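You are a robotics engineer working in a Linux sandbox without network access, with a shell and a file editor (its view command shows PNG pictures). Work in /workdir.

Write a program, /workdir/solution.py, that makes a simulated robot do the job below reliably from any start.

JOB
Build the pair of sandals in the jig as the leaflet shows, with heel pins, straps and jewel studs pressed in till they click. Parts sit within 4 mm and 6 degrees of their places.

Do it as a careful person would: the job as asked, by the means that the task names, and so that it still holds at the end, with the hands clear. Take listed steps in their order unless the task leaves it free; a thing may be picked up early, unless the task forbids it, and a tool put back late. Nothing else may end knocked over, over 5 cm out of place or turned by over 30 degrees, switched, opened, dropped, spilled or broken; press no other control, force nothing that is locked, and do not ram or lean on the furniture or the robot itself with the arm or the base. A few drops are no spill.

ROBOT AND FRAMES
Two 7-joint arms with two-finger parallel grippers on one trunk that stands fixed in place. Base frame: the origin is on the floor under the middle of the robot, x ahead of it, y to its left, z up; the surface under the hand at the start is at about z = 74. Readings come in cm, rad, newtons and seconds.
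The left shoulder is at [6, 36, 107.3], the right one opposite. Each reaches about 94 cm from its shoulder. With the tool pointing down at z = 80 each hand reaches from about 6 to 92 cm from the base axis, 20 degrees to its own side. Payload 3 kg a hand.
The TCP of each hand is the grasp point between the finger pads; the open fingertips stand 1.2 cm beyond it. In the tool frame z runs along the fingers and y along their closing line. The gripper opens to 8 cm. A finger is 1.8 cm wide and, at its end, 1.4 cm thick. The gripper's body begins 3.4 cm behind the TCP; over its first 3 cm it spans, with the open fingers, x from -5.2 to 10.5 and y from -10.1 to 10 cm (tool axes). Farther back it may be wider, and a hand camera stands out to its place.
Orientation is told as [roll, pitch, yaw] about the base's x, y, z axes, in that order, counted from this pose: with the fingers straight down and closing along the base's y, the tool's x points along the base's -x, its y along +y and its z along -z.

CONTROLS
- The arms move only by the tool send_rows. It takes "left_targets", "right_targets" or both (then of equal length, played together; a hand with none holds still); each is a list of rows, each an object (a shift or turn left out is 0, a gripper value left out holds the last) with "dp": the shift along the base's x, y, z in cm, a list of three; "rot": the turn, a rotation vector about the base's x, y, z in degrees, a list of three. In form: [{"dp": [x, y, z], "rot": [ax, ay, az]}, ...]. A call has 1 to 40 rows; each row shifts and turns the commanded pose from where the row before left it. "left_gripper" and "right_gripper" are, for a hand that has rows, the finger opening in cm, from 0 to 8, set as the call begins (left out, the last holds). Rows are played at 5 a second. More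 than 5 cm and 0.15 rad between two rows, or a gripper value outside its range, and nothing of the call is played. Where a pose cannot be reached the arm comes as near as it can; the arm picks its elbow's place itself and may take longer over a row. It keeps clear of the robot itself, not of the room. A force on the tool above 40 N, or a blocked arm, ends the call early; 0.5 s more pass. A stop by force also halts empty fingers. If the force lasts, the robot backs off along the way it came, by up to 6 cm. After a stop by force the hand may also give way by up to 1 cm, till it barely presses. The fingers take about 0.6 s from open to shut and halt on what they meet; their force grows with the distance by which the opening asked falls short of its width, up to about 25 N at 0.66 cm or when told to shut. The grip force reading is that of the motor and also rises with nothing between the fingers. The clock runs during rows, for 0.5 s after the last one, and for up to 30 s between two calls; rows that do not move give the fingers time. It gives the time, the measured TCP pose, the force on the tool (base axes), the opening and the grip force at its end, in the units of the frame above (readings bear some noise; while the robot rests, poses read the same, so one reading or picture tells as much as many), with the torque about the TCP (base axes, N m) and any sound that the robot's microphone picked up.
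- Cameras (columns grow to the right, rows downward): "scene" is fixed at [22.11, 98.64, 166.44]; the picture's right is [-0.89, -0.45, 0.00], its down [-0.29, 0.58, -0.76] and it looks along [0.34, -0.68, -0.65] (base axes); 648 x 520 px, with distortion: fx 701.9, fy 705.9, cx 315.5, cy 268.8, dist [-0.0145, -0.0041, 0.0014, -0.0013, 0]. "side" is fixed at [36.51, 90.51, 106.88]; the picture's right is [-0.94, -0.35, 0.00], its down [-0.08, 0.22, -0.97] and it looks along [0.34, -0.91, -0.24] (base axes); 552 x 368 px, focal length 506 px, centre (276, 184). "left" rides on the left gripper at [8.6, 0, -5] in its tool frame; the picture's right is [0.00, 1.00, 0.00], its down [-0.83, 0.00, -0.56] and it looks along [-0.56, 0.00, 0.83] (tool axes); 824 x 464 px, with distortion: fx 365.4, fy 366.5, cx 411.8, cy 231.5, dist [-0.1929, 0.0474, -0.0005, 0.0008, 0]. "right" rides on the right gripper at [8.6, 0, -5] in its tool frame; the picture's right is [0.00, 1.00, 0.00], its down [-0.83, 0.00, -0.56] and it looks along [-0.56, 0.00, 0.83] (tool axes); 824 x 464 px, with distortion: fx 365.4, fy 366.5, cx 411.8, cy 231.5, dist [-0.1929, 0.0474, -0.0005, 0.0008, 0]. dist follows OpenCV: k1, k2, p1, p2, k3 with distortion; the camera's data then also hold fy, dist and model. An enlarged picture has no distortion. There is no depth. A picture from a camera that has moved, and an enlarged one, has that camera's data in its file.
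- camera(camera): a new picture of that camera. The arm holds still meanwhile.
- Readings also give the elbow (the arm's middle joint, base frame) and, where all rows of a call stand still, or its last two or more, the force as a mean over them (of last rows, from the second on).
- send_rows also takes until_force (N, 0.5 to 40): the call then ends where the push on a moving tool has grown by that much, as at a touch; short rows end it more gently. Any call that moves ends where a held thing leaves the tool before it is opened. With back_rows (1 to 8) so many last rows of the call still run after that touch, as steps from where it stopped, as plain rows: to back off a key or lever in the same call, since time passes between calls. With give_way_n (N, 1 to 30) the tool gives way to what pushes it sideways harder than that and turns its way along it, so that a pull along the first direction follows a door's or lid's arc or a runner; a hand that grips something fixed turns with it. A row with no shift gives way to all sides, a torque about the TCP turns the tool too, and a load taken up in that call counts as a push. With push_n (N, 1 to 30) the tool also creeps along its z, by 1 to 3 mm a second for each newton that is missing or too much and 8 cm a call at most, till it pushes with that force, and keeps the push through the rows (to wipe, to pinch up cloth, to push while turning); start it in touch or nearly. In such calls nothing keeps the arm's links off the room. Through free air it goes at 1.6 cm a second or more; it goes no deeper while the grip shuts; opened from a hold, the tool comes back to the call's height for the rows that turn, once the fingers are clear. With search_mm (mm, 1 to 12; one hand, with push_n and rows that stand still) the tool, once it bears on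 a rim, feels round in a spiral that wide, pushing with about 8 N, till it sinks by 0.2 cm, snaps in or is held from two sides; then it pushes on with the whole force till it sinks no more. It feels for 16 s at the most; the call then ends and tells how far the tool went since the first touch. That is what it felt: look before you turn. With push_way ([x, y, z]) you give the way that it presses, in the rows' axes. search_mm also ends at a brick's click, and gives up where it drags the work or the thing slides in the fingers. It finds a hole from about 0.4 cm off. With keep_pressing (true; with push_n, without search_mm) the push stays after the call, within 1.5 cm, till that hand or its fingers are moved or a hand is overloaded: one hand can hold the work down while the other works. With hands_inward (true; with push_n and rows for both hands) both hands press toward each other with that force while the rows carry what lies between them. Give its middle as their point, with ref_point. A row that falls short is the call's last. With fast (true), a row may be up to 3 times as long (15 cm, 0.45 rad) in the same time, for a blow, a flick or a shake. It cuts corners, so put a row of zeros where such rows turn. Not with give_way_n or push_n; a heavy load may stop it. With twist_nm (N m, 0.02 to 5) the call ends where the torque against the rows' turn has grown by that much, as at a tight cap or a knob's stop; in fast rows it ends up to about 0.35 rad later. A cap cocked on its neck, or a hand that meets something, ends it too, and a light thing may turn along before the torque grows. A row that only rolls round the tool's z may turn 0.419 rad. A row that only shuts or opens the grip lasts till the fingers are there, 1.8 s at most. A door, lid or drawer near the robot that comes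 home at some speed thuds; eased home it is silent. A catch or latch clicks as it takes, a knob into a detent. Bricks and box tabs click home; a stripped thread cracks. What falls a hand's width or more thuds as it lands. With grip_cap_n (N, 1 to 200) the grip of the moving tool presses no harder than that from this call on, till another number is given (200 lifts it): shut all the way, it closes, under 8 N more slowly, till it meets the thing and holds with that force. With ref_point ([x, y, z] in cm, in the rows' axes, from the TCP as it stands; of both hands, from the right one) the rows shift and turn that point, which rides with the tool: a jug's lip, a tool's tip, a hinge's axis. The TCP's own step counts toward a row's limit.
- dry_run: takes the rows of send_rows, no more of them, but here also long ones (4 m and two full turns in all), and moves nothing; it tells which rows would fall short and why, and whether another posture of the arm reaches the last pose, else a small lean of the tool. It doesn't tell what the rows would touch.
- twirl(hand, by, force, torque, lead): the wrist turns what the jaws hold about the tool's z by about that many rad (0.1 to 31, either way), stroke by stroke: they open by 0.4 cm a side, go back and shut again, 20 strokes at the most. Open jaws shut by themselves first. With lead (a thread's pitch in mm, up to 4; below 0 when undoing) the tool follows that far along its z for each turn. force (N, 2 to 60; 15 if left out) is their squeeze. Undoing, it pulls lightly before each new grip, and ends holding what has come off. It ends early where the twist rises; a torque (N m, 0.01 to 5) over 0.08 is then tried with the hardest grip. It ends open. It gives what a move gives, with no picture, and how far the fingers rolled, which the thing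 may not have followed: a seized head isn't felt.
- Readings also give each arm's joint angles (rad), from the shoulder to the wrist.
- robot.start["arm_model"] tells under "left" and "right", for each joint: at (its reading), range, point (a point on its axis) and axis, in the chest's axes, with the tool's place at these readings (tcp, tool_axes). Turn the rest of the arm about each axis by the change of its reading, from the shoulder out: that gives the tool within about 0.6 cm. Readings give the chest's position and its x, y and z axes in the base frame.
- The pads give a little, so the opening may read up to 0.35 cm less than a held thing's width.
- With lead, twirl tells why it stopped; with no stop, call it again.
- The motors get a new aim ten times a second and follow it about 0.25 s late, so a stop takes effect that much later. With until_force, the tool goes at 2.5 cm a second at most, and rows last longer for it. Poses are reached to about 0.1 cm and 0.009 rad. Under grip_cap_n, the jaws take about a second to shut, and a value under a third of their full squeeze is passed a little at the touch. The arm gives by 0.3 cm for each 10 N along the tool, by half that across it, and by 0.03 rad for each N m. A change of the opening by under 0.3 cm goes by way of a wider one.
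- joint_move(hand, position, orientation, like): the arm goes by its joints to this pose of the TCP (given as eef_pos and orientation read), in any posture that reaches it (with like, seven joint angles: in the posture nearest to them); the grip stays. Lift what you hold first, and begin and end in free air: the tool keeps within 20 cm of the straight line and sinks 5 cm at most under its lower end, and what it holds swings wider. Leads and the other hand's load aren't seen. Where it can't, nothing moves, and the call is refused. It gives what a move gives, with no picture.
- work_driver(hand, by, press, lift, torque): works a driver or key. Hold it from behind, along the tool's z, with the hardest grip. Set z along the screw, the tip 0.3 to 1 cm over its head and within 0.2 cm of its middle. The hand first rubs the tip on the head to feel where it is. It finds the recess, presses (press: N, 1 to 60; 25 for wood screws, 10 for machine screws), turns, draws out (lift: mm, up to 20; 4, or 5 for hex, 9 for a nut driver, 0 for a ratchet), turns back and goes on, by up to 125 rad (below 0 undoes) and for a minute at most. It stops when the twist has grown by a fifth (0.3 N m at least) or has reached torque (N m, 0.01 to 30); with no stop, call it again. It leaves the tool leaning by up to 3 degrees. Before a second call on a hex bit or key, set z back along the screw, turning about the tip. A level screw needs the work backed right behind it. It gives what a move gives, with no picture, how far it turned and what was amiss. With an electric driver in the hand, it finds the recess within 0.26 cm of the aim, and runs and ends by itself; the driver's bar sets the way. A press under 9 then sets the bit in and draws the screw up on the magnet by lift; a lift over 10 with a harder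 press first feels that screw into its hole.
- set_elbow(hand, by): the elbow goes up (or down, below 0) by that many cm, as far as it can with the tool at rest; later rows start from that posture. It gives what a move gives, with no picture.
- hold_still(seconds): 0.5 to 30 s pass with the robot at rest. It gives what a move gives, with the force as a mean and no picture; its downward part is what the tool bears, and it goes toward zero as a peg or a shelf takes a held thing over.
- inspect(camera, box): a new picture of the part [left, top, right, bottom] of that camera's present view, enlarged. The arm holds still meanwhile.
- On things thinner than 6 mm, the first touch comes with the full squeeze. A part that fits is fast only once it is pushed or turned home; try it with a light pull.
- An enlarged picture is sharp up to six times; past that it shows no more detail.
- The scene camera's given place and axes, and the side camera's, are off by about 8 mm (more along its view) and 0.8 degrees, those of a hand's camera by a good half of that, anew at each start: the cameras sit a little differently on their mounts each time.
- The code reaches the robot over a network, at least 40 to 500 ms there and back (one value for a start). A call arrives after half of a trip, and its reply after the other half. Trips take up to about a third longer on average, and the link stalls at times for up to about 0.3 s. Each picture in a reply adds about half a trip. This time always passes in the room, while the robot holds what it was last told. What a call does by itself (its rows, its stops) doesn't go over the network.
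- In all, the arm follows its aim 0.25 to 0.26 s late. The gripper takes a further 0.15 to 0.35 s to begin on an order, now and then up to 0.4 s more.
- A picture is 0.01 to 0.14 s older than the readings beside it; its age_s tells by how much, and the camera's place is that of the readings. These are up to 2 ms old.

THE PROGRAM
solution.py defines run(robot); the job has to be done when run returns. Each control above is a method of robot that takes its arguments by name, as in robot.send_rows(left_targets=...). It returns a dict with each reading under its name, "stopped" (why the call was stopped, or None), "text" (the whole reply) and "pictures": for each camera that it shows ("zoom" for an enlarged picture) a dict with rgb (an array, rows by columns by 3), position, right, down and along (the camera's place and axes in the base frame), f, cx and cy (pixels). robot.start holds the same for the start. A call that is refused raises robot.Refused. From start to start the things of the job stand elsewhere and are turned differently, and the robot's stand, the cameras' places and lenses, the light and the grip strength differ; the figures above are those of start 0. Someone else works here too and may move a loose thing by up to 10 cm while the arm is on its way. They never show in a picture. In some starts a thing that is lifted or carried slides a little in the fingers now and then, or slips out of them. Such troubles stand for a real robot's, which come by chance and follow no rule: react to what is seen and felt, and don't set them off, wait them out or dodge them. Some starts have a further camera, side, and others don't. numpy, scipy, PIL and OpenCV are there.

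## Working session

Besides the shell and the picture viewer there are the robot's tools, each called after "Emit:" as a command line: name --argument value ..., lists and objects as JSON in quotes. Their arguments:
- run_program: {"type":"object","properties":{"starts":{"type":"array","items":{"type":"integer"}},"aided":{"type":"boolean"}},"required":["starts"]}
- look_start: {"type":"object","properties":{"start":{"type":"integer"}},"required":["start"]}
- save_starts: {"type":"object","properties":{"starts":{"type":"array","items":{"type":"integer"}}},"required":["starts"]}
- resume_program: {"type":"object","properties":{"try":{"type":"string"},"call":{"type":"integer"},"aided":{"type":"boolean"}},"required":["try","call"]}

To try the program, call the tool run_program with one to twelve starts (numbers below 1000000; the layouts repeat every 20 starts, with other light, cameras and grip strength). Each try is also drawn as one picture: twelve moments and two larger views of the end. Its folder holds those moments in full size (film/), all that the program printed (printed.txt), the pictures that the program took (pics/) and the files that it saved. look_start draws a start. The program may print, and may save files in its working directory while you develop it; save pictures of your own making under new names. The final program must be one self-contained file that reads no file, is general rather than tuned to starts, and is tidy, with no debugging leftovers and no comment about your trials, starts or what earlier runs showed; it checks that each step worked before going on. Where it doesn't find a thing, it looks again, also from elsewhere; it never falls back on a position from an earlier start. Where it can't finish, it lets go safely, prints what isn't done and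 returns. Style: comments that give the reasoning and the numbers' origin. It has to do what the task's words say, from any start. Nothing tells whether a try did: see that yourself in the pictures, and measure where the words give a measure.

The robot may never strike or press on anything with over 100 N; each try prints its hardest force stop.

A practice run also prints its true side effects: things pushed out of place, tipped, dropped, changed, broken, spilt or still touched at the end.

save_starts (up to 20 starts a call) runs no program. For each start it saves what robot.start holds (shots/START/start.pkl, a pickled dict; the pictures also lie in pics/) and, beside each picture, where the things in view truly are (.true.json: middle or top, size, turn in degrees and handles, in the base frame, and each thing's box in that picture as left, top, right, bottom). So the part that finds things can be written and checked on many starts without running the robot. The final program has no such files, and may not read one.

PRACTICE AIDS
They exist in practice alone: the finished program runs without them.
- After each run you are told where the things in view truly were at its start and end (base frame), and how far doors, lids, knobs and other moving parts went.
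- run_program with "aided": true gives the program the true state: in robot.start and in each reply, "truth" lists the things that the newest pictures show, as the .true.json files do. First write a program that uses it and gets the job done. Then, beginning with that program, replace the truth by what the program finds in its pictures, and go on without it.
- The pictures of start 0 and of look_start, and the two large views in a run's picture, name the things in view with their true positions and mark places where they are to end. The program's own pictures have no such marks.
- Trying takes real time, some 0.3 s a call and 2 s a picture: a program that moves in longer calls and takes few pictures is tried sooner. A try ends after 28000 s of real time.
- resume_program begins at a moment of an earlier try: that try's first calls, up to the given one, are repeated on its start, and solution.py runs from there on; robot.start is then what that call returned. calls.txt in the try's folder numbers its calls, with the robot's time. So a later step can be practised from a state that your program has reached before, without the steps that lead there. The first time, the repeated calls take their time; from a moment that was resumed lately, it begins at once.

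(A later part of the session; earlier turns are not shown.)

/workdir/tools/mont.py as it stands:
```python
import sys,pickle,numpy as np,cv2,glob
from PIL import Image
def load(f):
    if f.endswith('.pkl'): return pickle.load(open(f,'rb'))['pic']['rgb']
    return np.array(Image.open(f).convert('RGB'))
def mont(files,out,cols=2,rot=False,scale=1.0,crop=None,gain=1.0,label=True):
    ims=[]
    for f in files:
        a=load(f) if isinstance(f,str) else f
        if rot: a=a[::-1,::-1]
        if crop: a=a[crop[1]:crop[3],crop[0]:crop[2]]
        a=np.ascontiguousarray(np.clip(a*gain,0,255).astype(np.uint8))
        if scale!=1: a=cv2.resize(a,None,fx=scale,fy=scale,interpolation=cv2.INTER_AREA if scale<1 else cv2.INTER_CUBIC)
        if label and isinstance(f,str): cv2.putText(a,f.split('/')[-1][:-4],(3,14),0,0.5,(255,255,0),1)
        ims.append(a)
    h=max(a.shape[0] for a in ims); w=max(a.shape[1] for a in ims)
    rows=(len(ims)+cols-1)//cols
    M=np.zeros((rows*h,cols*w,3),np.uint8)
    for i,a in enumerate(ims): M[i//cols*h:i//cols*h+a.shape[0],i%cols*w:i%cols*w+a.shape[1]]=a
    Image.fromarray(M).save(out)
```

```bash
cd /workdir; cat src/a_base.py; cat src/b_models.py
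```

```text
import copy
import itertools

import cv2
import numpy as np
from scipy import ndimage
from scipy.spatial import ConvexHull, cKDTree
from scipy.spatial.transform import Rotation

X, Y, Z = np.eye(3)
HANDS = ("left", "right")
SIDE = {"left": 1, "right": -1}
OTHER = {"left": "right", "right": "left"}
ROUND = 360     # the symmetry of a turned part


# ---------------------------------------------------------------- poses (4 x 4, cm)

def turn(axis, degrees):
    """Rotation matrix about an axis."""
    return Rotation.from_rotvec(unit(axis) * np.radians(degrees)).as_matrix()


def pose(position=(0, 0, 0), rotation=np.eye(3)):
    result = np.eye(4)
    result[:3, :3], result[:3, 3] = rotation, position
    return result


def inverse(a):
    return pose(-a[:3, :3].T @ a[:3, 3], a[:3, :3].T)


def apply(a, points):
    return np.asarray(points) @ a[:3, :3].T + a[:3, 3]


def shifted(a, by):
    return pose(a[:3, 3] + by, a[:3, :3])


def twisted(a, twist, about):
    """The pose shifted by twist[:3] and turned by the rotation vector twist[3:] about a point."""
    rotation = Rotation.from_rotvec(twist[3:]).as_matrix()
    return pose(about + twist[:3] - rotation @ about, rotation) @ a


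def unit(v):
    v = np.asarray(v, float)
    return v / np.maximum(np.linalg.norm(v, axis=-1, keepdims=True), 1e-12)


def dots(a, b):
    return np.einsum("...i,...i", a, b)


def turn_between(a, b):
    """Rotation vector (rad, outer axes) that takes pose a's axes to pose b's."""
    return Rotation.from_matrix(b[:3, :3] @ a[:3, :3].T).as_rotvec()


def angle(a, b):
    """Degrees between two directions."""
    return np.degrees(np.arccos(np.clip(dots(unit(a), unit(b)), -1, 1)))


def align(a, b):
    """The smallest rotation that takes direction a to direction b."""
    axis = np.cross(a, b)
    if np.linalg.norm(axis) < 1e-9:
        axis = np.cross(a, X if abs(unit(a)[0]) < 0.9 else Y)
    return turn(axis, angle(a, b))


def blend(a, b, share):
    """The pose that lies this share of the straight way from a to b."""
    rotation = Rotation.from_rotvec(turn_between(a, b) * share).as_matrix()
    return pose(a[:3, 3] + (b[:3, 3] - a[:3, 3]) * share, rotation @ a[:3, :3])


# ---------------------------------------------------------------- shapes
# A solid is a stack of rings, an array (rings, corners, 3), closed at both ends.

def ring(outline, z):
    return np.c_[outline, np.full(len(outline), z)]


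def circle(x, y, radius, corners=14):
    a = np.arange(corners) * 2 * np.pi / corners
    return np.c_[x + radius * np.cos(a), y + radius * np.sin(a)]


def rectangle(x0, x1, y0, y1):
    return np.array([[x0, y0], [x1, y0], [x1, y1], [x0, y1]], float)


def box(x0, x1, y0, y1, z0, z1):
    return np.array([ring(rectangle(x0, x1, y0, y1), z) for z in (z0, z1)])


def lathe(x, y, profile, corners=14):
    """A round solid from (radius, z) pairs."""
    return np.array([ring(circle(x, y, r, corners), z) for r, z in profile])


def slab(stations, thickness):
    """A bent plate from rows of x, right edge's y, left edge's y and the underside's z."""
    return np.array([[[x, y0, z], [x, y1, z], [x, y1, z + thickness], [x, y0, z + thickness]]
                     for x, y0, y1, z in stations])


def mirrored(solids):
    return [s * [1, -1, 1] for s in solids]


def triangles_of(solid):
    """Corner numbers of a solid's triangles, wound so that their normals point outward."""
    count, k = solid.shape[:2]
    faces = [(0, j + 1, j) for j in range(1, k - 1)]
    faces += [tuple((count - 1) * k + np.array([0, j, j + 1])) for j in range(1, k - 1)]
    for i, j in itertools.product(range(count - 1), range(k)):
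        a, b = i * k + j, i * k + (j + 1) % k
        faces += [(a, b, b + k), (a, b + k, a + k)]
    faces = np.array(faces)
    volume = np.linalg.det(solid.reshape(-1, 3)[faces]).sum()
    return faces if volume > 0 else faces[:, ::-1]


def mesh(solids):
    return np.concatenate([s.reshape(-1, 3)[triangles_of(s)] for s in solids])


class Shape:
    """A rigid thing: triangles, sample points along its edges, and sample points on its skin.

    marks are closed lines drawn on a face (rims of holes and slots), each with that face's normal.
    colours names one colour for each solid. symmetry counts the turns about z that look alike.
    """

    def __init__(self, solids, marks=(), colours=(), step=0.2, symmetry=1):
        self.solids, self.colours, self.symmetry = solids, colours, symmetry
        self.paint = tuple(sorted(set(colours)))
        corners, faces, owner = [], [], []
        for number, solid in enumerate(solids):
            own = triangles_of(solid)
            faces += list(own + len(corners))
            owner += [number] * len(own)
            corners += list(solid.reshape(-1, 3))
        self.triangles = np.array(corners)[np.array(faces)]
        a, b, c = self.triangles.transpose(1, 0, 2)
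        cross = np.cross(b - a, c - a)
        normals = unit(cross)
        self.centre = (np.min(corners, axis=0) + np.max(corners, axis=0)) / 2
        self.radius = np.linalg.norm(corners - self.centre, axis=1).max()
        self.hull = np.array(corners)[ConvexHull(corners).vertices]

        sides = {}
        for face, normal in zip(faces, normals):
            for i in range(3):
                sides.setdefault(tuple(sorted((face[i], face[i - 1]))), []).append(normal)
        edges = [(*ends, *n) for ends, n in sides.items() if n[0] @ n[1] < 0.9995]
        for line, normal in marks:
            first, k = len(corners), len(line)
            edges += [(first + i, first + (i + 1) % k, normal, normal) for i in range(k)]
            corners += list(line)
        self.corners = np.array(corners)
        ends = np.array([e[:2] for e in edges])
        lengths = np.linalg.norm(np.diff(self.corners[ends], axis=1)[:, 0], axis=1)
        counts = np.maximum(1, np.round(lengths / step)).astype(int)
        which = np.repeat(np.arange(len(edges)), counts)
        self.ends, self.share = ends[which], np.concatenate([(np.arange(n) + 0.5) / n for n in counts])
        start, run = self.corners[self.ends[:, 0]], np.diff(self.corners[self.ends], axis=1)[:, 0]
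        self.edge = start + run * self.share[:, None]
        self.tangent = unit(run)
        self.length = (lengths / counts)[which]
        self.normal1, self.normal2 = (np.array([e[i] for e in edges], float)[which] for i in (2, 3))
        agree = dots(self.normal1, self.normal2)
        self.mark = agree > 0.9999
        self.sharp = (agree < 0.55) | self.mark             # a crease of over 57 degrees, or a mark

        # Skin: each triangle gets points by its area, spread by a low-discrepancy sequence.
        areas = np.linalg.norm(cross, axis=1) / 2
        self.patch = (1.5 * step) ** 2
        which = np.searchsorted(np.cumsum(areas), np.arange(self.patch / 2, areas.sum(), self.patch))
        uv = np.outer(np.arange(len(which)), [0.754878, 0.569840]) % 1
        uv = np.where(uv.sum(axis=1, keepdims=True) > 1, 1 - uv, uv)
        self.skin = a[which] + (b - a)[which] * uv[:, :1] + (c - a)[which] * uv[:, 1:]
        self.skin_normal, self.skin_solid = normals[which], np.array(owner)[which]
        self.points = np.vstack([self.skin, self.edge[self.sharp][::2], self.hull])


# ---------------------------------------------------------------- colours
# Mean and spread of log(red / green), log(green / blue) and log brightness, sampled from pictures
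# of the kit after scaling each picture so that the wood has the mean given here.

COLOURS = {
    "green": ((-0.25, 0.18, 4.65), (0.05, 0.04, 0.3)),
    "jig": ((-0.16, 0.11, 4.85), (0.035, 0.03, 0.3)),
    "wood": ((0.2, 0.41, 4.8), (0.04, 0.07, 0.3)),
    "black": ((0.02, 0.02, 3.9), (0.06, 0.06, 0.25)),
    "beige": ((0.16, 0.17, 5.1), (0.03, 0.04, 0.2)),
    "grey": ((0.02, 0.03, 4.8), (0.06, 0.06, 0.35)),
    "brown": ((0.45, 0.25, 4.2), (0.08, 0.07, 0.3)),
    "blue": ((-0.6, -0.6, 4.4), (0.25, 0.2, 0.35)),
    "gold": ((0.12, 0.8, 4.3), (0.1, 0.16, 0.5)),
}


# ---------------------------------------------------------------- the kit
# All sizes were measured in enlarged pictures of the kit, to about 0.02 cm. Each part's frame has x
# toward the toe and z up, and its origin on the face that it sits on: on the pin's axis for the
# heel stack, between the tabs for a strap.

def pegs(z, height):
    return [lathe(x, 0, [(0.3, z), (0.3, z + height - 0.37), (0.09, z + height)], 10) for x in (-1.2, 1.2)]


def holes(z, radius=0.34):
    return [(ring(circle(x, 0, r), z), Z) for x, r in ((0, 0.29), (-1.2, radius), (1.2, radius))]


def heel_outline(length, width):
    half = np.array([[-2.3, 0.29], [-2.16, 0.87], [-1.64, 1.42], [-0.88, 1.73], [0, 1.8], [0.88, 1.73], [1.7, 1.36]])
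    return np.r_[half * [1, -1], half[::-1]] * [length, width]


# The left sole: x, inner edge, outer edge, underside. The footbed is 0.05 cm narrower on each side.
SOLE = np.array([
    [-2.8, -0.58, 0.58, 0], [-2.5, -1.3, 1.3, 0], [-1.8, -2.09, 2.09, 0], [-0.6, -2.7, 2.7, 0],
    [1.0, -2.77, 2.77, 0], [2.4, -2.79, 2.8, 0], [3.6, -2.6, 2.85, -0.28], [6.2, -1.92, 3.09, -1.93],
    [9.0, -2.84, 3.56, -3.68], [10.5, -3.5, 3.76, -4], [12.0, -3.9, 3.9, -4], [13.85, -3.89, 3.89, -4],
    [15.95, -3.59, 3.59, -4], [17.75, -3.3, 2.45, -4], [19.0, -3.06, 1.0, -4], [19.65, -2.76, -0.15, -4],
    [19.8, -2.36, -0.85, -4]])
SLOTS = {"tall strap": (11.9, 3.15), "low strap": (15.9, 2.8)}
# Half of each strap's outer face as (y, z), from the foot of a leg to the crown.
ARCH = {"tall strap": np.array([[3.28, 0], [3.47, 1.5], [3.06, 2.9], [2.2, 4.06], [1.04, 4.6]]),
        "low strap": np.array([[2.93, 0], [3.08, 0.92], [2.73, 1.84], [1.93, 2.58], [0.93, 2.88]])}
BAND = {"tall strap": 2.4, "low strap": 1.8}


def arch_height(x):
    return np.interp(x, SOLE[:, 0], SOLE[:, 3])


def plate(side, thickness, inset, marks, colour):
    stations = SOLE + [0, inset, -inset, 0]
    if side < 0:
        stations = stations[:, [0, 2, 1, 3]] * [1, -1, -1, 1]
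    slots = [(ring(rectangle(x - 0.75, x + 0.75, s * y - 0.19, s * y + 0.19), thickness - 4), Z)
             for x, y in SLOTS.values() for s in (1, -1)]
    return Shape([slab(stations, thickness)], marks + slots, [colour], step=0.3)


def sole(side):
    x = np.array([-2.15, 2.4, 3.6, 6.2, 8.55])
    groove = np.c_[x, np.full(5, -0.9), arch_height(x) + 0.6]
    return plate(side, 0.6, 0, [(np.r_[groove, groove[::-1] * [1, -1, 1]], Z)] + holes(0.4), "black")


def strap(name):
    outer = np.r_[ARCH[name], ARCH[name][::-1] * [-1, 1]]
    n = unit(np.diff(outer, axis=0))[:, ::-1] * [-1, 1]
    inner = outer + 0.25 * np.r_[n[:1], (n[1:] + n[:-1]) / (1 + dots(n[1:], n[:-1]))[:, None], n[-1:]]
    w, y = BAND[name] / 2, SLOTS[name][1]
    band = np.array([[[-w, *a], [w, *a], [w, *b], [-w, *b]] for a, b in zip(outer, inner)])
    tab = np.array([ring(rectangle(-a, a, y - b, y + b), z)
                    for a, b, z in ((0.55, 0.04, -0.92), (0.69, 0.125, -0.62), (0.69, 0.125, 0))])
    marks = [(ring(circle(0, 0, 0.27), 4.6), Z)] if name == "tall strap" else []
    return Shape([band, tab] + mirrored([tab]), marks, ["grey", "black", "black"], symmetry=2)


SHAPES = {
    "heel tip": Shape([np.array([ring(heel_outline(1, 1), z) for z in (0, 0.6)])] + pegs(0.6, 1.2),
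                      holes(0.6)[:1], ["black"] * 3, step=0.15),
    "heel": Shape([np.array([ring(heel_outline(1, 1), 0), ring(heel_outline(1.055, 1.09), 1.7),
                             ring(heel_outline(1.18, 1.42), 3.4)])] + pegs(3.4, 1.03),
                  holes(3.4)[:1], ["grey", "black", "black"]),
    "left sole": sole(1),
    "right sole": sole(-1),
    "shank": Shape([slab([(x, -0.75, 0.75, arch_height(x)) for x in (-1.95, 2.4, 3.6, 6.2, 8.35)], 0.16)],
                   holes(0.16, 0.35), ["grey"]),
    "left footbed": plate(1, 0.5, 0.05, holes(0.5), "beige"),
    "right footbed": plate(-1, 0.5, 0.05, holes(0.5), "beige"),
    "pin": Shape([lathe(0, 0, [(1.7, 0), (1.66, 0.32), (1.46, 0.42)], 20),
                  lathe(0, 0, [(0.04, -4.73), (0.25, -4.3), (0.25, 0)], 10)],
                 colours=["brown", "grey"], step=0.15, symmetry=ROUND),
    "tall strap": strap("tall strap"),
    "low strap": strap("low strap"),
    "stud": Shape([lathe(0, 0, [(0.99, 0), (1.0, 0.52), (0.88, 0.64)], 20),
                   lathe(0, 0, [(0.8, 0.64), (0.47, 1.03)], 10),
                   lathe(0, 0, [(0.15, -0.58), (0.22, -0.4), (0.22, 0)], 8)],
                  colours=["gold", "blue", "gold"], step=0.12, symmetry=ROUND),
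}


# ---------------------------------------------------------------- the bench
# The jig and the two racks that are fixed beside it. The origin is on the table, midway between the
# two heel nests; x runs toward the toes.

JIG_TOP = 0.8
NEST = 5.0      # y of the left nest


def bench_solids():
    top = JIG_TOP
    rails = [box(-2.72, -2.39, NEST - 0.98, NEST + 0.98, top, top + 0.3),
             box(1.83, 2.16, NEST - 1.18, NEST + 1.18, top, top + 0.3)]
    rails += [box(-0.75, 0.75, y - 0.16, y + 0.16, top, top + 0.3) for y in (NEST - 2.06, NEST + 2.06)]
    stops = [lathe(x, y, [(0.3, top), (0.3, top + 0.62), (0.12, top + 0.88)], 8)
             for x, y in ((13, 9.3), (13, 0.7), (20.2, 3.5))]
    bolts = [lathe(x, 9.2, [(0.45, top), (0.45, top + 0.18)], 6) for x in (-2.6, 20)]
    boards = [box(-2.8, 19.97, 11.5, 37.8, 0, 0.4), box(20.03, 22.4, 11.5, 34.5, 0, 0.4),
              box(22.44, 31.68, 1.2, 34.5, 0, 0.4)]
    rests = [box(*sides, 0.4, height) for *sides, height in (
        (-2.4, 1.8, 12.5, 37.1, 5), (13.2, 17.2, 12.5, 31.5, 1), (7.2, 8.2, 34.6, 37, 2.4),
        (20.4, 22, 32.8, 34.4, 2), (23.1, 25.7, 22.8, 30.8, 1.6), (28.5, 31.1, 22.8, 30.8, 1.6),
        (26.2, 28.2, 17.4, 19.4, 5.4))]
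    steel, wood = rails + stops + bolts, boards + rests
    return [box(-3.55, 20.95, -10.16, 10.16, 0, top)], steel + mirrored(steel), wood + mirrored(wood)


JIG, STEEL, WOOD = bench_solids()
BENCH = Shape(JIG + STEEL + WOOD, colours=["wood"], step=0.4)


def leaflet(y0, y1):
    """A leaflet on its stand: 29 cm high, leaning back by 30 degrees."""
    return np.array([ring(rectangle(x, 52, y0, y1), z) for x, z in ((31.5, 0), (48.2, 29))])


# What stands round the racks and has to be left alone: the wall, the leaflets, the holders and the wooden sole
# of another kit on the left, and a heap of cloth on the right.
CLUTTER = [box(51.5, 56, -110, 90, 0, 60), leaflet(-21, 21), leaflet(49, 90), leaflet(-110, -69),
           box(1, 10.5, 43, 48, 0, 4.7), box(0.5, 11, 48, 58, 0, 6.4), box(15, 24, 46.8, 72, 0, 2),
           box(11, 22, -51, -46.3, 0, 4.5), box(8, 34, -85, -51, 0, 12)]


# ---------------------------------------------------------------- the hand (tool frame)

TOOL_DOWN = np.diag([-1.0, 1, -1])
CAMERA = pose((8.6, 0, -5), np.c_[Y, unit([-0.8265, 0, -0.5629]), unit([-0.5629, 0, 0.8265])])
FINGERTIP = 1.25


def finger_solids(opening):
    """Each finger as its pad, the plate behind the pad, and the slanting shaft."""
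    profile = ((0.88, -0.5), (0.88, 0.98), (0.55, FINGERTIP))
    pad, backing = (np.array([ring(rectangle(-w, w, a, b), z) for w, z in profile]) for a, b in ((0, 0.9), (0.9, 1.4)))
    shaft = np.array([ring(rectangle(-w, w, a, b), z) for w, a, b, z in (
        (1.1, 1.1, 2.6, -3.4), (1.1, 1.71, 2.55, -2.4), (0.88, 0.82, 1.51, -0.5))])
    one = [s + [0, opening / 2, 0] for s in (pad, backing, shaft)]
    return one + mirrored(one)
```

```bash
cd /workdir; cat src/c_vision.py
```

```text
# ---------------------------------------------------------------- pictures

def colour_tables():
    """For each colour its chance, 0 to 255, over a grid of 64 x 64 x 64 tints."""
    tints = np.indices((64, 64, 64), np.float32).reshape(3, -1).T * TINT_STEP + TINT_LOW
    odds = {name: np.exp(-0.5 * (((tints - mean) / spread) ** 2).sum(axis=1)) / np.prod(spread)
            for name, (mean, spread) in COLOURS.items()}
    total = sum(odds.values()) + 2      # the 2 is a floor for colours of no class
    return {name: np.uint8(255 * value / total) for name, value in odds.items()}


TINT_LOW, TINT_STEP = np.float32([-0.7, -0.5, 2.6]), np.float32([0.021, 0.024, 0.05])
CHANCES = colour_tables()


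class View:
    """A pinhole picture and where it was taken from."""

    def __init__(self, picture, hand=None, mount=np.eye(4)):
        self.hand = hand
        self.f, self.cx, self.cy = picture["f"], picture["cx"], picture["cy"]
        self.rgb = picture["rgb"]
        self.valid = np.ones(self.rgb.shape[:2], np.uint8)
        if "dist" in picture:
            self.straighten(picture)
        u, _, vt = np.linalg.svd(np.array([picture["right"], picture["down"], picture["along"]]).T)
        self.told = pose(picture["position"], u @ vt)
        self.pose = self.told @ mount
        self.screens = np.zeros((0, 3, 3))      # triangles, in the camera's frame, that block its sight
        self.levels, self.coats = {}, {}

    def straighten(self, picture):
        """Takes the lens's distortion out; the picture grows so as to keep its corners."""
        height, width = self.rgb.shape[:2]
        size = (int(width * 1.25), int(height * 1.2))
        old = np.array([[self.f, 0, self.cx], [0, picture["fy"], self.cy], [0, 0, 1]])
        self.cx, self.cy = size[0] / 2, size[1] / 2
        new = np.array([[self.f, 0, self.cx], [0, self.f, self.cy], [0, 0, 1]])
        maps = cv2.initUndistortRectifyMap(old, np.array(picture["dist"]), None, new, size, cv2.CV_32FC1)
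        self.rgb = cv2.remap(self.rgb, *maps, cv2.INTER_CUBIC, borderMode=cv2.BORDER_REPLICATE)
        self.valid = cv2.erode(cv2.remap(self.valid, *maps, cv2.INTER_NEAREST), np.ones((5, 5)))

    def seen_from(self, frame):
        """The same picture with its pose told in another frame, such as a hand's."""
        other = copy.copy(self)
        other.pose = inverse(frame) @ self.pose
        return other

    def local(self, points):
        return (points - self.pose[:3, 3]) @ self.pose[:3, :3]

    def pixels(self, local):
        return local[..., :2] / np.maximum(local[..., 2:], 0.5) * self.f + [self.cx, self.cy]

    def project(self, points):
        return self.pixels(self.local(points))

    def rays(self, pixels):
        pixels = np.asarray(pixels, float)
        flat = (pixels - [self.cx, self.cy]) / self.f
        return unit(np.concatenate([flat, np.ones_like(flat[..., :1])], axis=-1) @ self.pose[:3, :3].T)

    def look_up(self, image, pixels, outside=0):
        """Values of a one-channel image of this picture's size at these pixels."""
        column, row = np.rint(pixels[..., 0]).astype(int), np.rint(pixels[..., 1]).astype(int)
        inside = (column >= 0) & (column < image.shape[1]) & (row >= 0) & (row < image.shape[0])
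        return np.where(inside, image[row * inside, column * inside], outside)

    def shows(self, points):
        local = self.local(np.asarray(points))
        return (local[..., 2] > 2) & (self.look_up(self.valid, self.pixels(local)) > 0)

    def tints(self):
        """Each pixel's two colour ratios and brightness, with the camera's cast and exposure taken out."""
        r, g, b = np.log(cv2.GaussianBlur(self.rgb, (0, 0), 0.8) + np.float32(8)).transpose(2, 0, 1)
        tints = np.stack([r - g, g - b, (r + g + b) / 3], axis=-1)
        some = tints[::4, ::4][self.valid[::4, ::4] > 0]
        gains = np.zeros((1, 3))
        for name in ("wood", "green"):
            off = some - COLOURS[name][0]
            gains = np.vstack([gains, off[(np.abs(off[:, :2]) < 0.12).all(axis=1)]])
        return tints - np.median(gains, axis=0).astype(np.float32)

    def coat(self, paint):
        """For each pixel the chance, 0 to 255, that it has one of these colours."""
        if not self.coats:
            bins = np.clip((self.tints() - TINT_LOW) / TINT_STEP + 0.5, 0, 63).astype(np.int32) @ np.int32([4096, 64, 1])
            self.coats.update({(name,): table[bins] for name, table in CHANCES.items()})
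        if paint not in self.coats:
            self.coats[paint] = sum(self.coats[name, ] for name in paint)
        return self.coats[paint]

    def profiles(self, pixels, step):
        """Log colour at these pixels, smoothed to suit samples that lie step pixels apart.

        The logarithm gives an edge on a black part about the weight of one on a white part.
        """
        level = int(np.clip(np.floor(np.log2(max(step, 1)) + 0.3), 0, 4))
        if level not in self.levels:
            image = self.rgb
            for _ in range(level):
                image = cv2.pyrDown(image)
            self.levels[level] = image if level else cv2.GaussianBlur(image, (0, 0), 0.6)
        maps = (pixels.reshape(len(pixels), -1, 2) / 2 ** level).astype(np.float32)
        colours = cv2.remap(self.levels[level], maps, None, cv2.INTER_LINEAR, borderMode=cv2.BORDER_REPLICATE)
        return np.log(colours.reshape(pixels.shape[:-1] + (3,)) + np.float32(20))

    def depths(self, triangles):
        """Depth of the nearest of these triangles and the screens, for every third pixel."""
        nearness = np.full((self.valid.shape[0] // 3 + 1, self.valid.shape[1] // 3 + 1), 1e-3, np.float32)
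        corners = np.concatenate([self.local(triangles), self.screens])
        rows, columns = np.indices(nearness.shape, np.float32) * 3
        for triangle in corners[(corners[..., 2].min(axis=1) > 0.5) & (np.linalg.det(corners) < -1e-6)]:
            spots = np.rint(self.pixels(triangle) / 3).astype(np.int32)
            low, high = np.maximum(spots.min(axis=0), 0), np.maximum(spots.max(axis=0) + 1, 0)
            window = np.s_[low[1]:high[1], low[0]:high[0]]
            if nearness[window].size:
                inside = cv2.fillConvexPoly(np.zeros(nearness[window].shape, np.uint8), spots - low, 1)
                a, b, c = np.linalg.solve(triangle, np.ones(3))
                plane = (a * (columns[window] - self.cx) + b * (rows[window] - self.cy)) / self.f + c
                nearness[window] = np.maximum(nearness[window], np.minimum(plane, 1 / triangle[:, 2].min()) * inside)
        return 1 / nearness

    def hides(self, points, triangles):
        """Which of the points lie behind one of the triangles or of this view's screens."""
        local = self.local(points)
        corners = np.concatenate([self.local(triangles), self.screens])
        corners = corners[(corners[..., 2].min(axis=1) > 0.5) & (np.linalg.det(corners) < 0)]
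        flat, spots = corners[..., :2] / corners[..., 2:], local[:, :2] / local[:, 2:]
        low, high = flat.min(axis=1), flat.max(axis=1)
        near = (high > spots.min(axis=0)).all(axis=1) & (low < spots.max(axis=0)).all(axis=1)
        corners, low, high = corners[near], low[near], high[near]
        i, j = np.nonzero((spots[:, :1] > low[:, 0]) & (spots[:, :1] < high[:, 0])
                          & (spots[:, 1:] > low[:, 1]) & (spots[:, 1:] < high[:, 1]))
        # The point as a mix of the three corners: all shares positive and over 1 in sum is behind.
        shares = np.einsum("nk,nkc->nc", local[i], np.linalg.inv(corners)[j])
        behind = (shares.min(axis=1) > 0) & (shares.sum(axis=1) > 1 + 0.05 / local[i, 2])
        return np.bincount(i[behind], minlength=len(points)) > 0


class Edges:
    """The edge samples of a shape that one view should show, and where it does show them."""

    def __init__(self, view, shape, at, blockers=(), most=320):
        self.view, self.shape = view, shape
        sight = apply(inverse(at), view.pose[:3, 3]) - shape.edge
        front1, front2 = dots(sight, shape.normal1) > 0, dots(sight, shape.normal2) > 0
        wanted = (front1 != front2) | (front1 & shape.sharp)
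        wanted &= np.abs(dots(unit(sight), shape.tangent)) < 0.93
        index = np.nonzero(wanted & view.shows(apply(at, shape.edge)))[0]
        self.wanted = shape.length[wanted].sum()
        if len(index):
            lift = np.where(shape.mark[index], 0.25, 0.03)      # a hole's rim may lie down in a groove
            proud = shape.edge[index] + lift[:, None] * unit(shape.normal1[index] + shape.normal2[index])
            index = index[~view.hides(apply(at, proud), np.concatenate([apply(at, shape.triangles), *blockers]))]
        self.seen = shape.length[index].sum()
        self.index = index[::max(1, int(np.ceil(len(index) / most)))]
        self.contour = (front1 != front2)[self.index]
        self.outline = self.contour | shape.mark[self.index]
        # Across a contour, the way out of the shape lies between its two faces' normals.
        self.outward = (shape.normal1 + shape.normal2)[self.index]

    def search(self, at, reach):
        """Looks up to reach cm to both sides of each sample for the step in colour that is its edge."""
        view, steps = self.view, 8
        local = view.local(apply(at, self.shape.edge[self.index]))
        tangent = self.shape.tangent[self.index] @ at[:3, :3].T @ view.pose[:3, :3]
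        pixels = view.pixels(local)
        along = unit(view.pixels(local + 0.01 * tangent) - pixels)
        across = along[:, ::-1] * [1, -1]
        outward = view.pixels(local + 0.01 * self.outward @ at[:3, :3].T @ view.pose[:3, :3]) - pixels
        across *= np.where(dots(across, outward) < 0, -1, 1)[:, None]
        self.scale = view.f / np.median(local[:, 2])            # pixels to a cm
        step = max(0.8, reach * self.scale / steps)
        offsets = np.arange(-steps - 2, steps + 3) * step
        beside = np.array([-1, 0, 1]) * min(1.5 * step + 1, 0.12 * self.scale)
        colours = view.profiles(pixels[:, None, None] + offsets[:, None, None] * across[:, None, None]
                                + beside[:, None] * along[:, None, None], step).mean(axis=2)
        slope = np.linalg.norm(colours[:, 2:] - colours[:, :-2], axis=2)
        before, middle, after = slope[:, :-2], slope[:, 1:-1], slope[:, 2:]
        peak = (middle >= before) & (middle > after) & (middle > 0.035)
        nearness = np.exp(-0.5 * (np.arange(-steps, steps + 1) / (0.6 * steps)) ** 2)
        fitting = np.ones(middle.shape)
        if self.shape.paint and reach > 0.12:
            # In a wide search, favour a step that has the shape's own colour on its inner side only.
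            gap = max(step, 2.0)
            inner, outer = (view.look_up(view.coat(self.shape.paint), pixels[:, None] + (
                offsets[2:-2, None] + way * gap) * across[:, None]) / 255 for way in (-1, 1))
            fitting = np.where(self.contour[:, None], 0.25 + 0.75 * np.maximum(inner - outer, 0), 0.5)
        best = np.argmax(peak * np.minimum(middle, 0.6) ** 0.7 * nearness * fitting, axis=1)
        rows = np.arange(len(best))
        self.fitting = fitting[rows, best]
        b, m, a = before[rows, best], middle[rows, best], after[rows, best]
        offset = (best - steps + 0.5 * (b - a) / np.minimum(b - 2 * m + a, -1e-6) * peak[rows, best]) * step
        self.strength = m * peak[rows, best]
        # Each find is kept as the plane through the camera and the edge, in the camera's frame.
        found = (pixels + offset[:, None] * across - [view.cx, view.cy]) / view.f
        self.planes = unit(np.cross(np.c_[found, np.ones(len(found))], np.c_[along, np.zeros(len(found))]))

    def errors(self, at):
        """Sample points, the normals of their planes, and their distances from these planes."""
        points = apply(at, self.shape.edge[self.index])
        normals = self.planes @ self.view.pose[:3, :3].T
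        return points, normals, dots(points - self.view.pose[:3, 3], normals)

    def weights(self, errors, reach, ease=1):
        """Weak steps count less, and so do finds that disagree with the rest (Cauchy weights).

        A crease inside the outline is trusted only in a narrow search: in a wide one it is drawn to
        the stronger outline beside it. Neighbouring samples err alike, so a view counts as 40 at most.
        """
        spread = max(0.22 * reach, 0.6 / self.scale)
        trust = np.minimum(self.strength / 0.15, 1) * np.where(self.outline, 1, 0.15 if reach > 0.12 else 0.6)
        trust = trust * self.fitting * min(1, 40 / len(errors))
        return trust / (1 + (errors / spread / ease) ** 2) ** 2 / (spread + 0.01) ** 2

    def found(self, at):
        """The share of the outline that the picture shows within 0.04 cm, or 1.2 pixels."""
        close = np.abs(self.errors(at)[2]) < max(0.04, 1.2 / self.scale)
        return np.average(close * np.minimum(self.strength / 0.1, 1), weights=np.where(self.outline, 1, 0.2))


def twist_between(a, b, about):
    """The twist about a point that takes pose a to pose b."""
    return np.r_[apply(b @ inverse(a), about) - about, turn_between(a, b)]


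def slack(shift, degrees, axes=np.eye(3)):
    """Inverse covariance of a pose that is known to within so many cm and degrees, in these axes."""
    both = np.kron(np.eye(2), axes)
    return both @ np.diag(1 / np.r_[np.ones(3) * shift, np.radians(np.ones(3) * degrees)] ** 2) @ both.T


def fit(shape, at, views, reaches, known=slack(1.5, 20), blockers=(), about=None):
    """Moves a shape till its edges lie on those in the views, with ever narrower searches.

    Returns the pose, the share of its visible outline that was found, and the share that was visible.
    """
    start, finds = at, []
    about = apply(at, shape.centre) if about is None else about
    for number, reach in enumerate(reaches):
        if number % 2 == 0:
            finds = [Edges(view, shape, at, blockers) for view in views]
            finds = [e for e in finds if len(e.index) > 8]
        for edges in finds:
            edges.search(at, reach)
        for ease in (4, 2, 1.3, 1):
            normal, pull = known.copy(), known @ twist_between(start, at, about)
            for edges in finds:
                points, planes, errors = edges.errors(at)
                slopes = np.c_[planes, np.cross(points - about, planes)]
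                weighted = slopes * edges.weights(errors, reach, ease)[:, None]
                normal += weighted.T @ slopes
                pull += weighted.T @ errors
            at = twisted(at, -np.linalg.solve(normal, pull), about)
    if not finds:
        return start, 0.0, 0.0
    seen = [e.seen for e in finds]
    return at, np.average([e.found(at) for e in finds], weights=seen), max(e.seen / e.wanted for e in finds)


# ---------------------------------------------------------------- the bench and the cameras' mounts

def find_bench(views, table):
    """Rough pose of the bench: the place and turn at which its plan best matches wood and green."""
    cell = 0.5
    x, y = np.meshgrid(np.arange(15, 115, cell), np.arange(-80, 80, cell), indexing="ij")
    ground = np.stack([x, y, np.full_like(x, table + 0.4)], axis=-1)
    votes = np.zeros(x.shape, np.float32)
    for view in views:
        r, g, b = np.log(cv2.blur(view.rgb, (3, 3)) + np.float32(10)).transpose(2, 0, 1)
        wooden = ((r > g + 0.06) & (g > b + 0.22)).astype(np.float32) - (g > r + 0.1)
        votes += view.look_up(wooden, view.project(ground)) * view.shows(ground)
    size, centre = 200, np.array([14.0, 0])
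    plan = np.zeros((size, size), np.float32)
    for solid, value in [(box(-8, 32, -40, 40, 0, 1), -1)] + [(s, 1) for s in WOOD]:
        corners = (solid[0, :, :2] - centre) / cell + size / 2
        cv2.fillPoly(plan, [np.rint(corners[:, ::-1]).astype(np.int32)], value)
    best = (-np.inf, None)
    for degrees in np.arange(-40, 41, 2.0):
        turned = cv2.warpAffine(plan, cv2.getRotationMatrix2D((size / 2, size / 2), degrees, 1), (size, size))
        match = cv2.filter2D(np.clip(votes, -1, 1), -1, turned, borderType=cv2.BORDER_CONSTANT)
        spot = np.unravel_index(match.argmax(), match.shape)
        if match[spot] > best[0]:
            rotation = turn(Z, degrees)
            best = (match[spot], pose([x[spot], y[spot], table] - rotation[:, :2] @ centre, rotation))
    return best[1], best[0] / np.abs(plan).sum()


def calibrate(views, bench, mount, reaches, blockers=()):
    """The bench's pose in one arm's readings, and how that arm's camera really sits on its mount.

    The bench gives the camera's aim; the open fingers, which are close by, give its place on the hand.
    """
    fingers = Shape(finger_solids(8), step=0.1)
    start, about = bench, apply(bench, BENCH.centre)
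    known = np.zeros((12, 12))
    known[:6, :6], known[6:, 6:] = slack((2, 2, 0.5), (0.3, 0.3, 3)), slack(0.6, 0.6)
    for reach in reaches:
        finds = []
        for view in views:
            tool = view.told @ inverse(CAMERA)
            view.pose = view.told @ mount
            view.screens = np.zeros((0, 3, 3))
            finds.append((Edges(view, fingers, tool), tool, min(reach, 0.6)))
            view.screens = view.local(apply(tool, fingers.triangles))
            finds.append((Edges(view, BENCH, bench, [apply(bench, b) for b in blockers], 500), None, reach))
        finds = [f for f in finds if len(f[0].index) > 8]
        for edges, tool, width in finds:
            edges.search(bench if tool is None else tool, width)
        for ease in (4, 2, 1.3, 1):
            off = np.r_[twist_between(start, bench, about), mount[:3, 3], turn_between(np.eye(4), mount)]
            normal, pull = known.copy(), known @ off
            for edges, tool, width in finds:
                points, planes, errors = edges.errors(bench if tool is None else tool)
                slopes = np.c_[np.c_[planes, np.cross(points - about, planes)] * (tool is None),
                               -edges.planes, -np.cross(edges.view.local(points), edges.planes)]
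                weighted = slopes * edges.weights(errors, width, ease)[:, None] * (4 if tool is None else 0.3)
                normal += weighted.T @ slopes
                pull += weighted.T @ errors
            step = -np.linalg.solve(normal, pull)
            bench, mount = twisted(bench, step[:6], about), mount @ twisted(np.eye(4), step[6:], np.zeros(3))
            for view in views:
                view.pose = view.told @ mount
    return bench, mount, np.mean([edges.found(bench) for edges, tool, _ in finds if tool is None])
```

```bash
cd /workdir; cat src/d_search.py; cat tools/dev.py; cat tools/t_det.py; cat tools/t_cal.py
```

```text
# ---------------------------------------------------------------- finding loose parts

FIXED = mesh(JIG + WOOD + CLUTTER)
HUES = ("black", "beige", "grey", "brown", "blue", "gold")


class Ground:
    """Height of the highest thing at each spot of the table, in cells of 0.2 cm."""

    CELL, CORNER, SIZE = 0.2, np.array([-40.0, -70.0]), (480, 700)

    def __init__(self, solids, points=()):
        self.heights = np.zeros(self.SIZE, np.float32)
        for solid in sorted(solids, key=lambda s: s[-1, 0, 2]):
            cv2.fillConvexPoly(self.heights, self.cells(solid[0])[:, ::-1].astype(np.int32), float(solid[-1, 0, 2]))
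        for cloud in points:
            np.maximum.at(self.heights, tuple(self.cells(cloud).T), cloud[:, 2])

    def cells(self, points):
        return np.clip(np.rint((points[..., :2] - self.CORNER) / self.CELL).astype(int), 0, np.array(self.SIZE) - 1)

    def at(self, points, within=0):
        """The greatest height within so many cm of each point, or the least if within is negative."""
        size = 2 * int(abs(within) / self.CELL) + 1
        heights = (cv2.dilate if within > 0 else cv2.erode)(self.heights, np.ones((size, size)))
        cells = self.cells(points)
        return heights[cells[..., 0], cells[..., 1]]


def stances(shape):
    """The ways in which a part can rest, as rotations from upright; upright itself comes first.

    It rests on a face of its hull if tipping it 7 degrees in any way lifts its middle.
    """
    corners = shape.hull - shape.skin.mean(axis=0)
    downs = [-Z]
    for down in sorted(ConvexHull(corners).equations[:, :3], key=lambda d: (corners @ d).max()):
        tipped = unit(down + 0.12 * ring(circle(0, 0, 1, 8), 0) @ align(Z, down).T)
        if (corners @ tipped.T).max(axis=0).min() > (corners @ down).max():
            if shape.symmetry == ROUND:
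                down = np.array([np.hypot(*down[:2]), 0, down[2]])
            twins = [down, down * [-1, -1, 1]][:shape.symmetry]
            if min(angle(twin, downs).min() for twin in twins) > (12 if shape.radius > 5 else 30):
                downs.append(down)
    return [align(down, -Z) for down in downs]


class Template:
    """What the colour volume should hold round a part in one stance, measured from its anchor.

    Mostly the faces that look upward count: the steep ones of a shiny part mirror the bench. A fringe
    beside the part has to lack its colour, so that it doesn't match inside something larger.
    """

    def __init__(self, shape, stance, count):
        skin = shape.skin @ stance.T
        hues = np.array([HUES.index(c) for c in shape.colours])[shape.skin_solid]
        up = (shape.skin_normal @ stance.T)[:, 2]
        weight = np.cumsum(np.maximum(up + 0.25, 0) ** 2)
        inner = np.searchsorted(weight, (np.arange(count) + 0.5) / count * weight[-1])
        main = inner[hues[inner] == np.bincount(hues[inner]).argmax()]
        anchor = main[np.linalg.norm(skin[main] - skin[main].mean(axis=0), axis=1).argmin()]
        around = (skin[inner][:, None] + ring(circle(0, 0, 0.9, 6), 0)).reshape(-1, 3)
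        outer = np.nonzero(cKDTree(skin[:, :2]).query(around[:, :2])[0] > 0.55)[0]
        outer = outer[np.linspace(0, len(outer) - 1, count // 2).astype(int)]
        self.points = np.r_[skin[inner], around[outer]] - skin[anchor]
        self.hues = np.r_[hues[inner], hues[inner[outer // 6]]]
        self.weights = np.r_[np.full(count, 1 / count), np.full(len(outer), -0.5 / len(outer))].astype(np.float32)
        self.hue, self.height = hues[anchor], skin[anchor, 2] - skin[:, 2].min()
        self.part = pose(-skin[anchor], stance)


STANCES = {name: stances(shape) for name, shape in SHAPES.items()}
TEMPLATES = {name: [(Template(shape, s, 36), Template(shape, s, 140)) for s in STANCES[name]]
             for name, shape in SHAPES.items()}


class Volume:
    """For each colour and each spot over the table: 1 if all views show that colour there, -1 if all
    show bare bench. Another part's colour counts as 0, for that part may only stand in front."""

    CELL, SPARE = 0.35, 12      # spare layers below and above keep a template's points inside

    def __init__(self, views, low, high, blockers):
        self.low = np.array([low[0], low[1], -self.SPARE * self.CELL])
        rows, columns = np.ceil((np.array(high) - low) / self.CELL).astype(int)
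        layers = int(8.5 / self.CELL)
        total = np.zeros((layers, rows, columns, 8), np.float32)
        for view in views:
            votes, tops = self.votes(view, blockers)
            lens = np.array([[view.f, 0, view.cx], [0, view.f, view.cy], [0, 0, 1]]) @ view.pose[:3, :3].T
            for layer in range(layers):
                corner = np.r_[low, layer * self.CELL] - view.pose[:3, 3]
                plane = lens @ np.c_[Y * self.CELL, X * self.CELL, corner]
                vote, top = (cv2.warpPerspective(image, plane, (columns, rows), flags=cv2.WARP_INVERSE_MAP)
                             for image in (votes, tops))
                total[layer] += vote * (top < layer * self.CELL + 0.5)[..., None]
        self.values = np.zeros((len(HUES), layers + 2 * self.SPARE, rows, columns), np.float32)
        self.values[:, :self.SPARE - 1] = -1
        self.values[:, self.SPARE:-self.SPARE] = np.moveaxis(
            (total[..., :6] - total[..., 6:7]) / np.maximum(total[..., 7:], 1.5 * 255), -1, 0)
        self.strides = np.array([columns, 1, rows * columns])

    @staticmethod
    def votes(view, blockers):
        """For each pixel the colours' chances and its worth, and the height of the fixed thing that it shows."""
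        depths, clutter = view.depths(blockers), view.depths(mesh(CLUTTER))
        rays = view.rays(np.moveaxis(np.indices(depths.shape)[::-1], 0, -1) * 3)
        tops = view.pose[2, 3] + rays[..., 2] / (rays @ view.pose[:3, 2]) * depths
        # A far view is coarse, and the leaflets' drawings have every colour of the kit.
        worth = np.clip(-30 * rays[..., 2] / view.pose[2, 3], 0, 1.2) * (rays[..., 2] < -0.2) * ((clutter > depths) | (clutter > 500))
        height, width = view.valid.shape
        worth, tops = (np.float32(a).repeat(3, axis=0).repeat(3, axis=1)[1:height + 1, 1:width + 1] for a in (worth, tops))
        coats = [view.coat((hue,)) for hue in HUES] + [view.coat(("green", "jig", "wood")), np.full_like(view.valid, 255)]
        return np.stack(coats, axis=-1) * (worth * view.valid)[..., None], tops

    def cells(self, offsets):
        return np.rint(offsets / self.CELL).astype(np.int32) @ self.strides

    def match(self, template, cells):
        return self.values.take(cells + template.hues * self.values[0].size, mode="clip") @ template.weights

    def explain(self, points):
        """Takes out the colours that a found part accounts for."""
        near = np.moveaxis(np.indices((3, 3, 3)) - 1, 0, -1).reshape(-1, 3) * self.CELL
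        inside = ((points - self.low)[:, :2] / self.CELL < self.values.shape[2:]).all(axis=1) & (points > self.low).all(axis=1)
        cells = np.unique(self.cells(points[inside][:, None] + near - self.low)) % self.values[0].size
        flat = self.values.reshape(len(HUES), -1)
        flat[:, cells] = np.minimum(flat[:, cells], -0.2)

    def seeds(self, hue, spacing):
        """The spot that has a colour most clearly, out of each small block that has it at all."""
        layer, row, column = np.nonzero(self.values[hue] > 0.25)
        spots = (np.c_[row, column, layer] * self.CELL + self.low)[np.argsort(-self.values[hue, layer, row, column])]
        return spots[np.unique(np.floor(spots / spacing) @ [1, 1e3, 1e6], return_index=True)[1]]

    def guesses(self, name, ground, most):
        """Likely poses of a part: every turn of every stance at every spot of its colour, then refined."""
        shape, rough = SHAPES[name], []
        for coarse, fine in TEMPLATES[name]:
            spots = self.seeds(coarse.hue, 1.05 if shape.radius > 8 else 0.7)
            lowest, give = spots[:, 2] - coarse.height, 0.5 + 0.2 * shape.radius
            spots = spots[(lowest > -give) & (lowest < ground.at(spots, min(shape.radius, 6)) + give)]
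            span = 360 / shape.symmetry if abs(coarse.part[2, 2]) > 0.99 else 360
            turns = Rotation.from_rotvec(np.outer(np.arange(0, span, min(30, 90 / shape.radius)), Z), degrees=True).as_matrix()
            cells = self.cells(spots - self.low)[:, None]
            scores = np.array([self.match(coarse, cells + self.cells(coarse.points @ t.T)) for t in turns])
            for flat in np.argsort(-scores.ravel())[:200]:
                t, s = np.unravel_index(flat, scores.shape)
                rough.append((scores[t, s], pose(spots[s], turns[t]) @ fine.part, fine))
        random, refined = np.random.default_rng(0), []
        for _, at, template in distinct(shape, rough, 1.3, 3 * most):
            at = at @ inverse(template.part)
            for size in (1, 0.8, 0.6, 0.45, 0.3):
                steps = random.normal(size=(90, 6)) * size * np.r_[0.3, 0.3, 0.3, [min(0.2, 0.9 / shape.radius)] * 3]
                turns = Rotation.from_rotvec(steps[:, 3:]).as_matrix() @ at[:3, :3]
                points = template.points @ turns.transpose(0, 2, 1) + (at[:3, 3] + steps[:, :3])[:, None]
                scores = self.match(template, self.cells(points - self.low))
                best = np.argsort(-scores)[:8]
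                at = twisted(at, steps[best].mean(axis=0), at[:3, 3])
            refined.append((scores[best].mean(), at @ template.part))
        return distinct(shape, [g for g in refined if g[0] > 0.25], 0.7, most)


def apart(shape, a, b):
    """How far a part's ends lie apart in two poses (b may be many); turns that look alike don't count."""
    ends = np.c_[shape.centre + np.r_[np.eye(3), -np.eye(3)] * shape.radius * 0.7, np.ones(6)].T
    ends = ends[:, 2::3] if shape.symmetry == ROUND else ends
    twins = [ends, ends * [[-1], [-1], [1], [1]]][:shape.symmetry]
    return np.min([np.linalg.norm(a @ ends - b @ twin, axis=-2).mean(axis=-1) for twin in twins], axis=0)


def distinct(shape, guesses, distance, most):
    """The best of these (score, pose, ...) that lie apart from one another."""
    guesses, kept = sorted(guesses, key=lambda g: -g[0]), []
    poses, left = np.array([g[1] for g in guesses]), np.ones(len(guesses), bool)
    while left.any() and len(kept) < most:
        kept.append(guesses[left.argmax()])
        left &= apart(shape, kept[-1][1], poses) > distance
    return kept


def painted(shape, at, views, blockers):
    """The share of a part's visible, upward faces that the views show in the part's own colours."""
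    shown = weight = 0.0
    some = np.s_[::max(1, len(shape.skin) // 150)]
    normals = shape.skin_normal[some] @ at[:3, :3].T
    points = apply(at, shape.skin[some]) + 0.03 * normals
    for view in views:
        facing = dots(normals, unit(view.pose[:3, 3] - points))
        index = np.nonzero((facing > 0.2) & view.shows(points))[0]
        if len(index):
            index = index[~view.hides(points[index], np.concatenate([apply(at, shape.triangles), *blockers]))]
            worth = facing[index] * np.maximum(normals[index, 2] + 0.25, 0.1) ** 2
            shown += worth @ view.look_up(view.coat(shape.paint), view.project(points[index])) / 255
            weight += worth.sum()
    return shown / max(weight, 1e-6)


def best_views(shape, at, views, blockers, most):
    """The views that show most of a part, and largest."""
    points = apply(at, shape.skin[::max(1, len(shape.skin) // 24)]) + 0.15 * Z
    worth = []
    for view in views:
        shown = points[view.shows(points)]
        clear = (~view.hides(shown, np.concatenate(blockers))).sum() / len(points) if len(shown) else 0
        worth.append(clear ** 2 * min(view.f / np.linalg.norm(points[0] - view.pose[:3, 3]), 40) * (clear > 0.3))
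    return [views[i] for i in np.argsort(worth)[::-1][:most] if worth[i] > 0]
import sys,pickle,glob,os,json,time
sys.path.insert(0,'/workdir/tools')
for _f in sorted(glob.glob('/workdir/src/*.py')): exec(compile(open(_f).read(),_f,'exec'))
from mont import mont
np.set_printoptions(precision=3,suppress=True,linewidth=200)
def mnt(x): return pose(x[:3],Rotation.from_rotvec(x[3:]).as_matrix())
def six(M): return np.r_[M[:3,3],np.degrees(Rotation.from_matrix(M[:3,:3]).as_rotvec())]
def eul(M): return np.r_[M[:3,3],Rotation.from_matrix(M[:3,:3]).as_euler('xyz',degrees=True)].round(2)
def ld(f): return pickle.load(open(f,'rb'))
def draw(v,items,up=1,rot=True,crop=None,gain=1.2,blockers=()):
    im=np.clip(cv2.resize(v.rgb,None,fx=up,fy=up,interpolation=cv2.INTER_CUBIC)*float(gain),0,255).astype(np.uint8); P=[]
    cols=[(255,0,255),(0,255,255),(255,255,0),(255,60,60)]
    for k,(shape,at) in enumerate(items):
        e=Edges(v,shape,at,blockers,most=5000); p=(v.project(apply(at,shape.edge[e.index]))+0.5)*up-0.5; P.append(p)
        for q in p: cv2.circle(im,(int(round(q[0]*16)),int(round(q[1]*16))),10,cols[k%4],-1,cv2.LINE_AA,4)
    if crop:
        p=(v.project(apply(items[0][1],items[0][0].hull))+.5)*up-.5
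        c=(p.min(0)+p.max(0))/2; w,h=crop; s=max(((p.max(0)-p.min(0))*1.4/[w,h]))
        M=np.array([[1/s,0,w/2-c[0]/s],[0,1/s,h/2-c[1]/s]]); im=cv2.warpAffine(im,M,(w,h),flags=cv2.INTER_AREA)
    return np.ascontiguousarray(im[::-1,::-1]) if rot else im
def survey_dir(s): return '/workdir/runs/%s_start%d/'%('007' if s<10 else '008',s)
_cal=ld('/workdir/view/cal.pkl') if os.path.exists('/workdir/view/cal.pkl') else {}
def survey(s):
    V=[]
    for h in HANDS:
        b,m=_cal[s,h]
        for i in range(6):
            v=View(ld(survey_dir(s)+'%s%d.pkl'%(h[0].upper(),i))['pic'],h,m); v.name='%s%d'%(h[0].upper(),i)
            v.screens=v.local(apply(v.told@inverse(CAMERA),mesh(finger_solids(8)))); v.pose=inverse(b)@v.pose; V.append(v)
    return V
def ortho(v,xr,yr,z=0,res=.08,step=5):
    x=np.arange(xr[1],xr[0],-res); y=np.arange(yr[1],yr[0],-res); XX,YY=np.meshgrid(x,y,indexing='ij')
    P=np.stack([XX,YY,0*XX+z],-1); uv=v.project(P).astype(np.float32)
    a=np.clip(cv2.remap(v.rgb,uv[...,0],uv[...,1],cv2.INTER_LINEAR)*1.2*v.shows(P)[...,None],0,255).astype(np.uint8); g=a.copy()
    for t in np.arange(np.ceil(xr[0]/step)*step,xr[1],step):
        c=int((xr[1]-t)/res); cv2.line(g,(0,c),(len(y),c),(255,0,255),1); cv2.putText(a,'%g'%t,(2,c),0,.4,(255,255,0),1)
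    for t in np.arange(np.ceil(yr[0]/step)*step,yr[1],step):
        c=int((yr[1]-t)/res); cv2.line(g,(c,0),(c,len(x)),(255,0,255),1); cv2.putText(a,'%g'%t,(c+2,12),0,.4,(255,255,0),1)
    return cv2.addWeighted(a,.7,g,.3,0)
TN={'heel tip':'heel tip','pegged heel':'heel','left slotted sole':'left sole','right slotted sole':'right sole','bent shank':'shank','left footbed':'left footbed','right footbed':'right footbed','padded heel pin':'pin','tall silver strap':'tall strap','low glitter strap':'low strap','jewel stud':'stud'}
Y0=[2,-3,7,12,-3,7,7,2,12,7,-3,7,7,2,-3,-3,12,7,7,7]
def truth(s):
    seen={}
    for f in sorted(glob.glob(f'/workdir/shots/{s}/pics/*.true.json')+glob.glob(f'/workdir/shots/{s+20}/pics/*.true.json')):
        for t in json.load(open(f))['things']: seen[t['name'],tuple(np.round(t['centre'][:2]))]=(TN[t['name']],np.array(t['centre'])-[52.6,Y0[s%20],74],t['yaw'],t['tilt'])
    return list(seen.values())
from dev import *
for n in SHAPES: print(n,[int(round(angle(s@Z,Z))) for s in STANCES[n]])
for s in map(int,sys.argv[1:]):
    V=survey(s); T=truth(s); t=time.time()
    vol=Volume(V,(-20,-48),(47,48),FIXED); g=Ground(JIG+STEEL+WOOD); print('vol',time.time()-t)
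    for n in SHAPES:
        t=time.time(); G=vol.guesses(n,g,4); t1=time.time()-t; sh=SHAPES[n]; line=''
        for sc,at in G:
            vs=best_views(sh,at,V,[FIXED],4); a,q,vis=fit(sh,at,vs,[.8,.5,.3,.2,.12],slack(.6,15),[FIXED]); c=apply(a,sh.centre)
            d=min([np.linalg.norm(c-x[1]) for x in T if x[0]==n] or [99])
            line+=' | %.2f e%.2f c%.2f n%d d%.1f t%d'%(sc,q,painted(sh,a,vs,[FIXED]),len(vs),d,angle(a[:3,2],Z))
        print('%-13s %.1f %.1f'%(n,t1,time.time()-t-t1),line)
    im=[np.clip(vol.values[h].max(0)[::-1,::-1,None]*[255,255,255],0,255) for h in range(6)]
    mont(im,'/workdir/view/a.png',3,scale=2)
from dev import *
out={}
for s in map(int,sys.argv[1:]):
    st=ld('/workdir/shots/%d/start.pkl'%s); t=time.time()
    b0,q=find_bench([View(st['pictures'][k]) for k in ('left','right','scene')],74); t1=time.time()-t
    line='%2d %s %.2f %.1fs'%(s,eul(b0)[[0,1,5]],q,t1)
    for h in HANDS:
        V=[View(ld(survey_dir(s)+'%s%d.pkl'%(h[0].upper(),i))['pic']) for i in range(6)]; t=time.time()
        b,m,q=calibrate(V,b0,np.eye(4),[1.6,1.2,.8,.5,.3,.2,.12])
        out[s,h]=(b,m)
        line+=' | %s %s %.2f'%(eul(b),six(m).round(2),q)
    print(line,'%.1f'%(time.time()-t),flush=True)
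pickle.dump(out,open('/workdir/view/cal.pkl','wb'))
```

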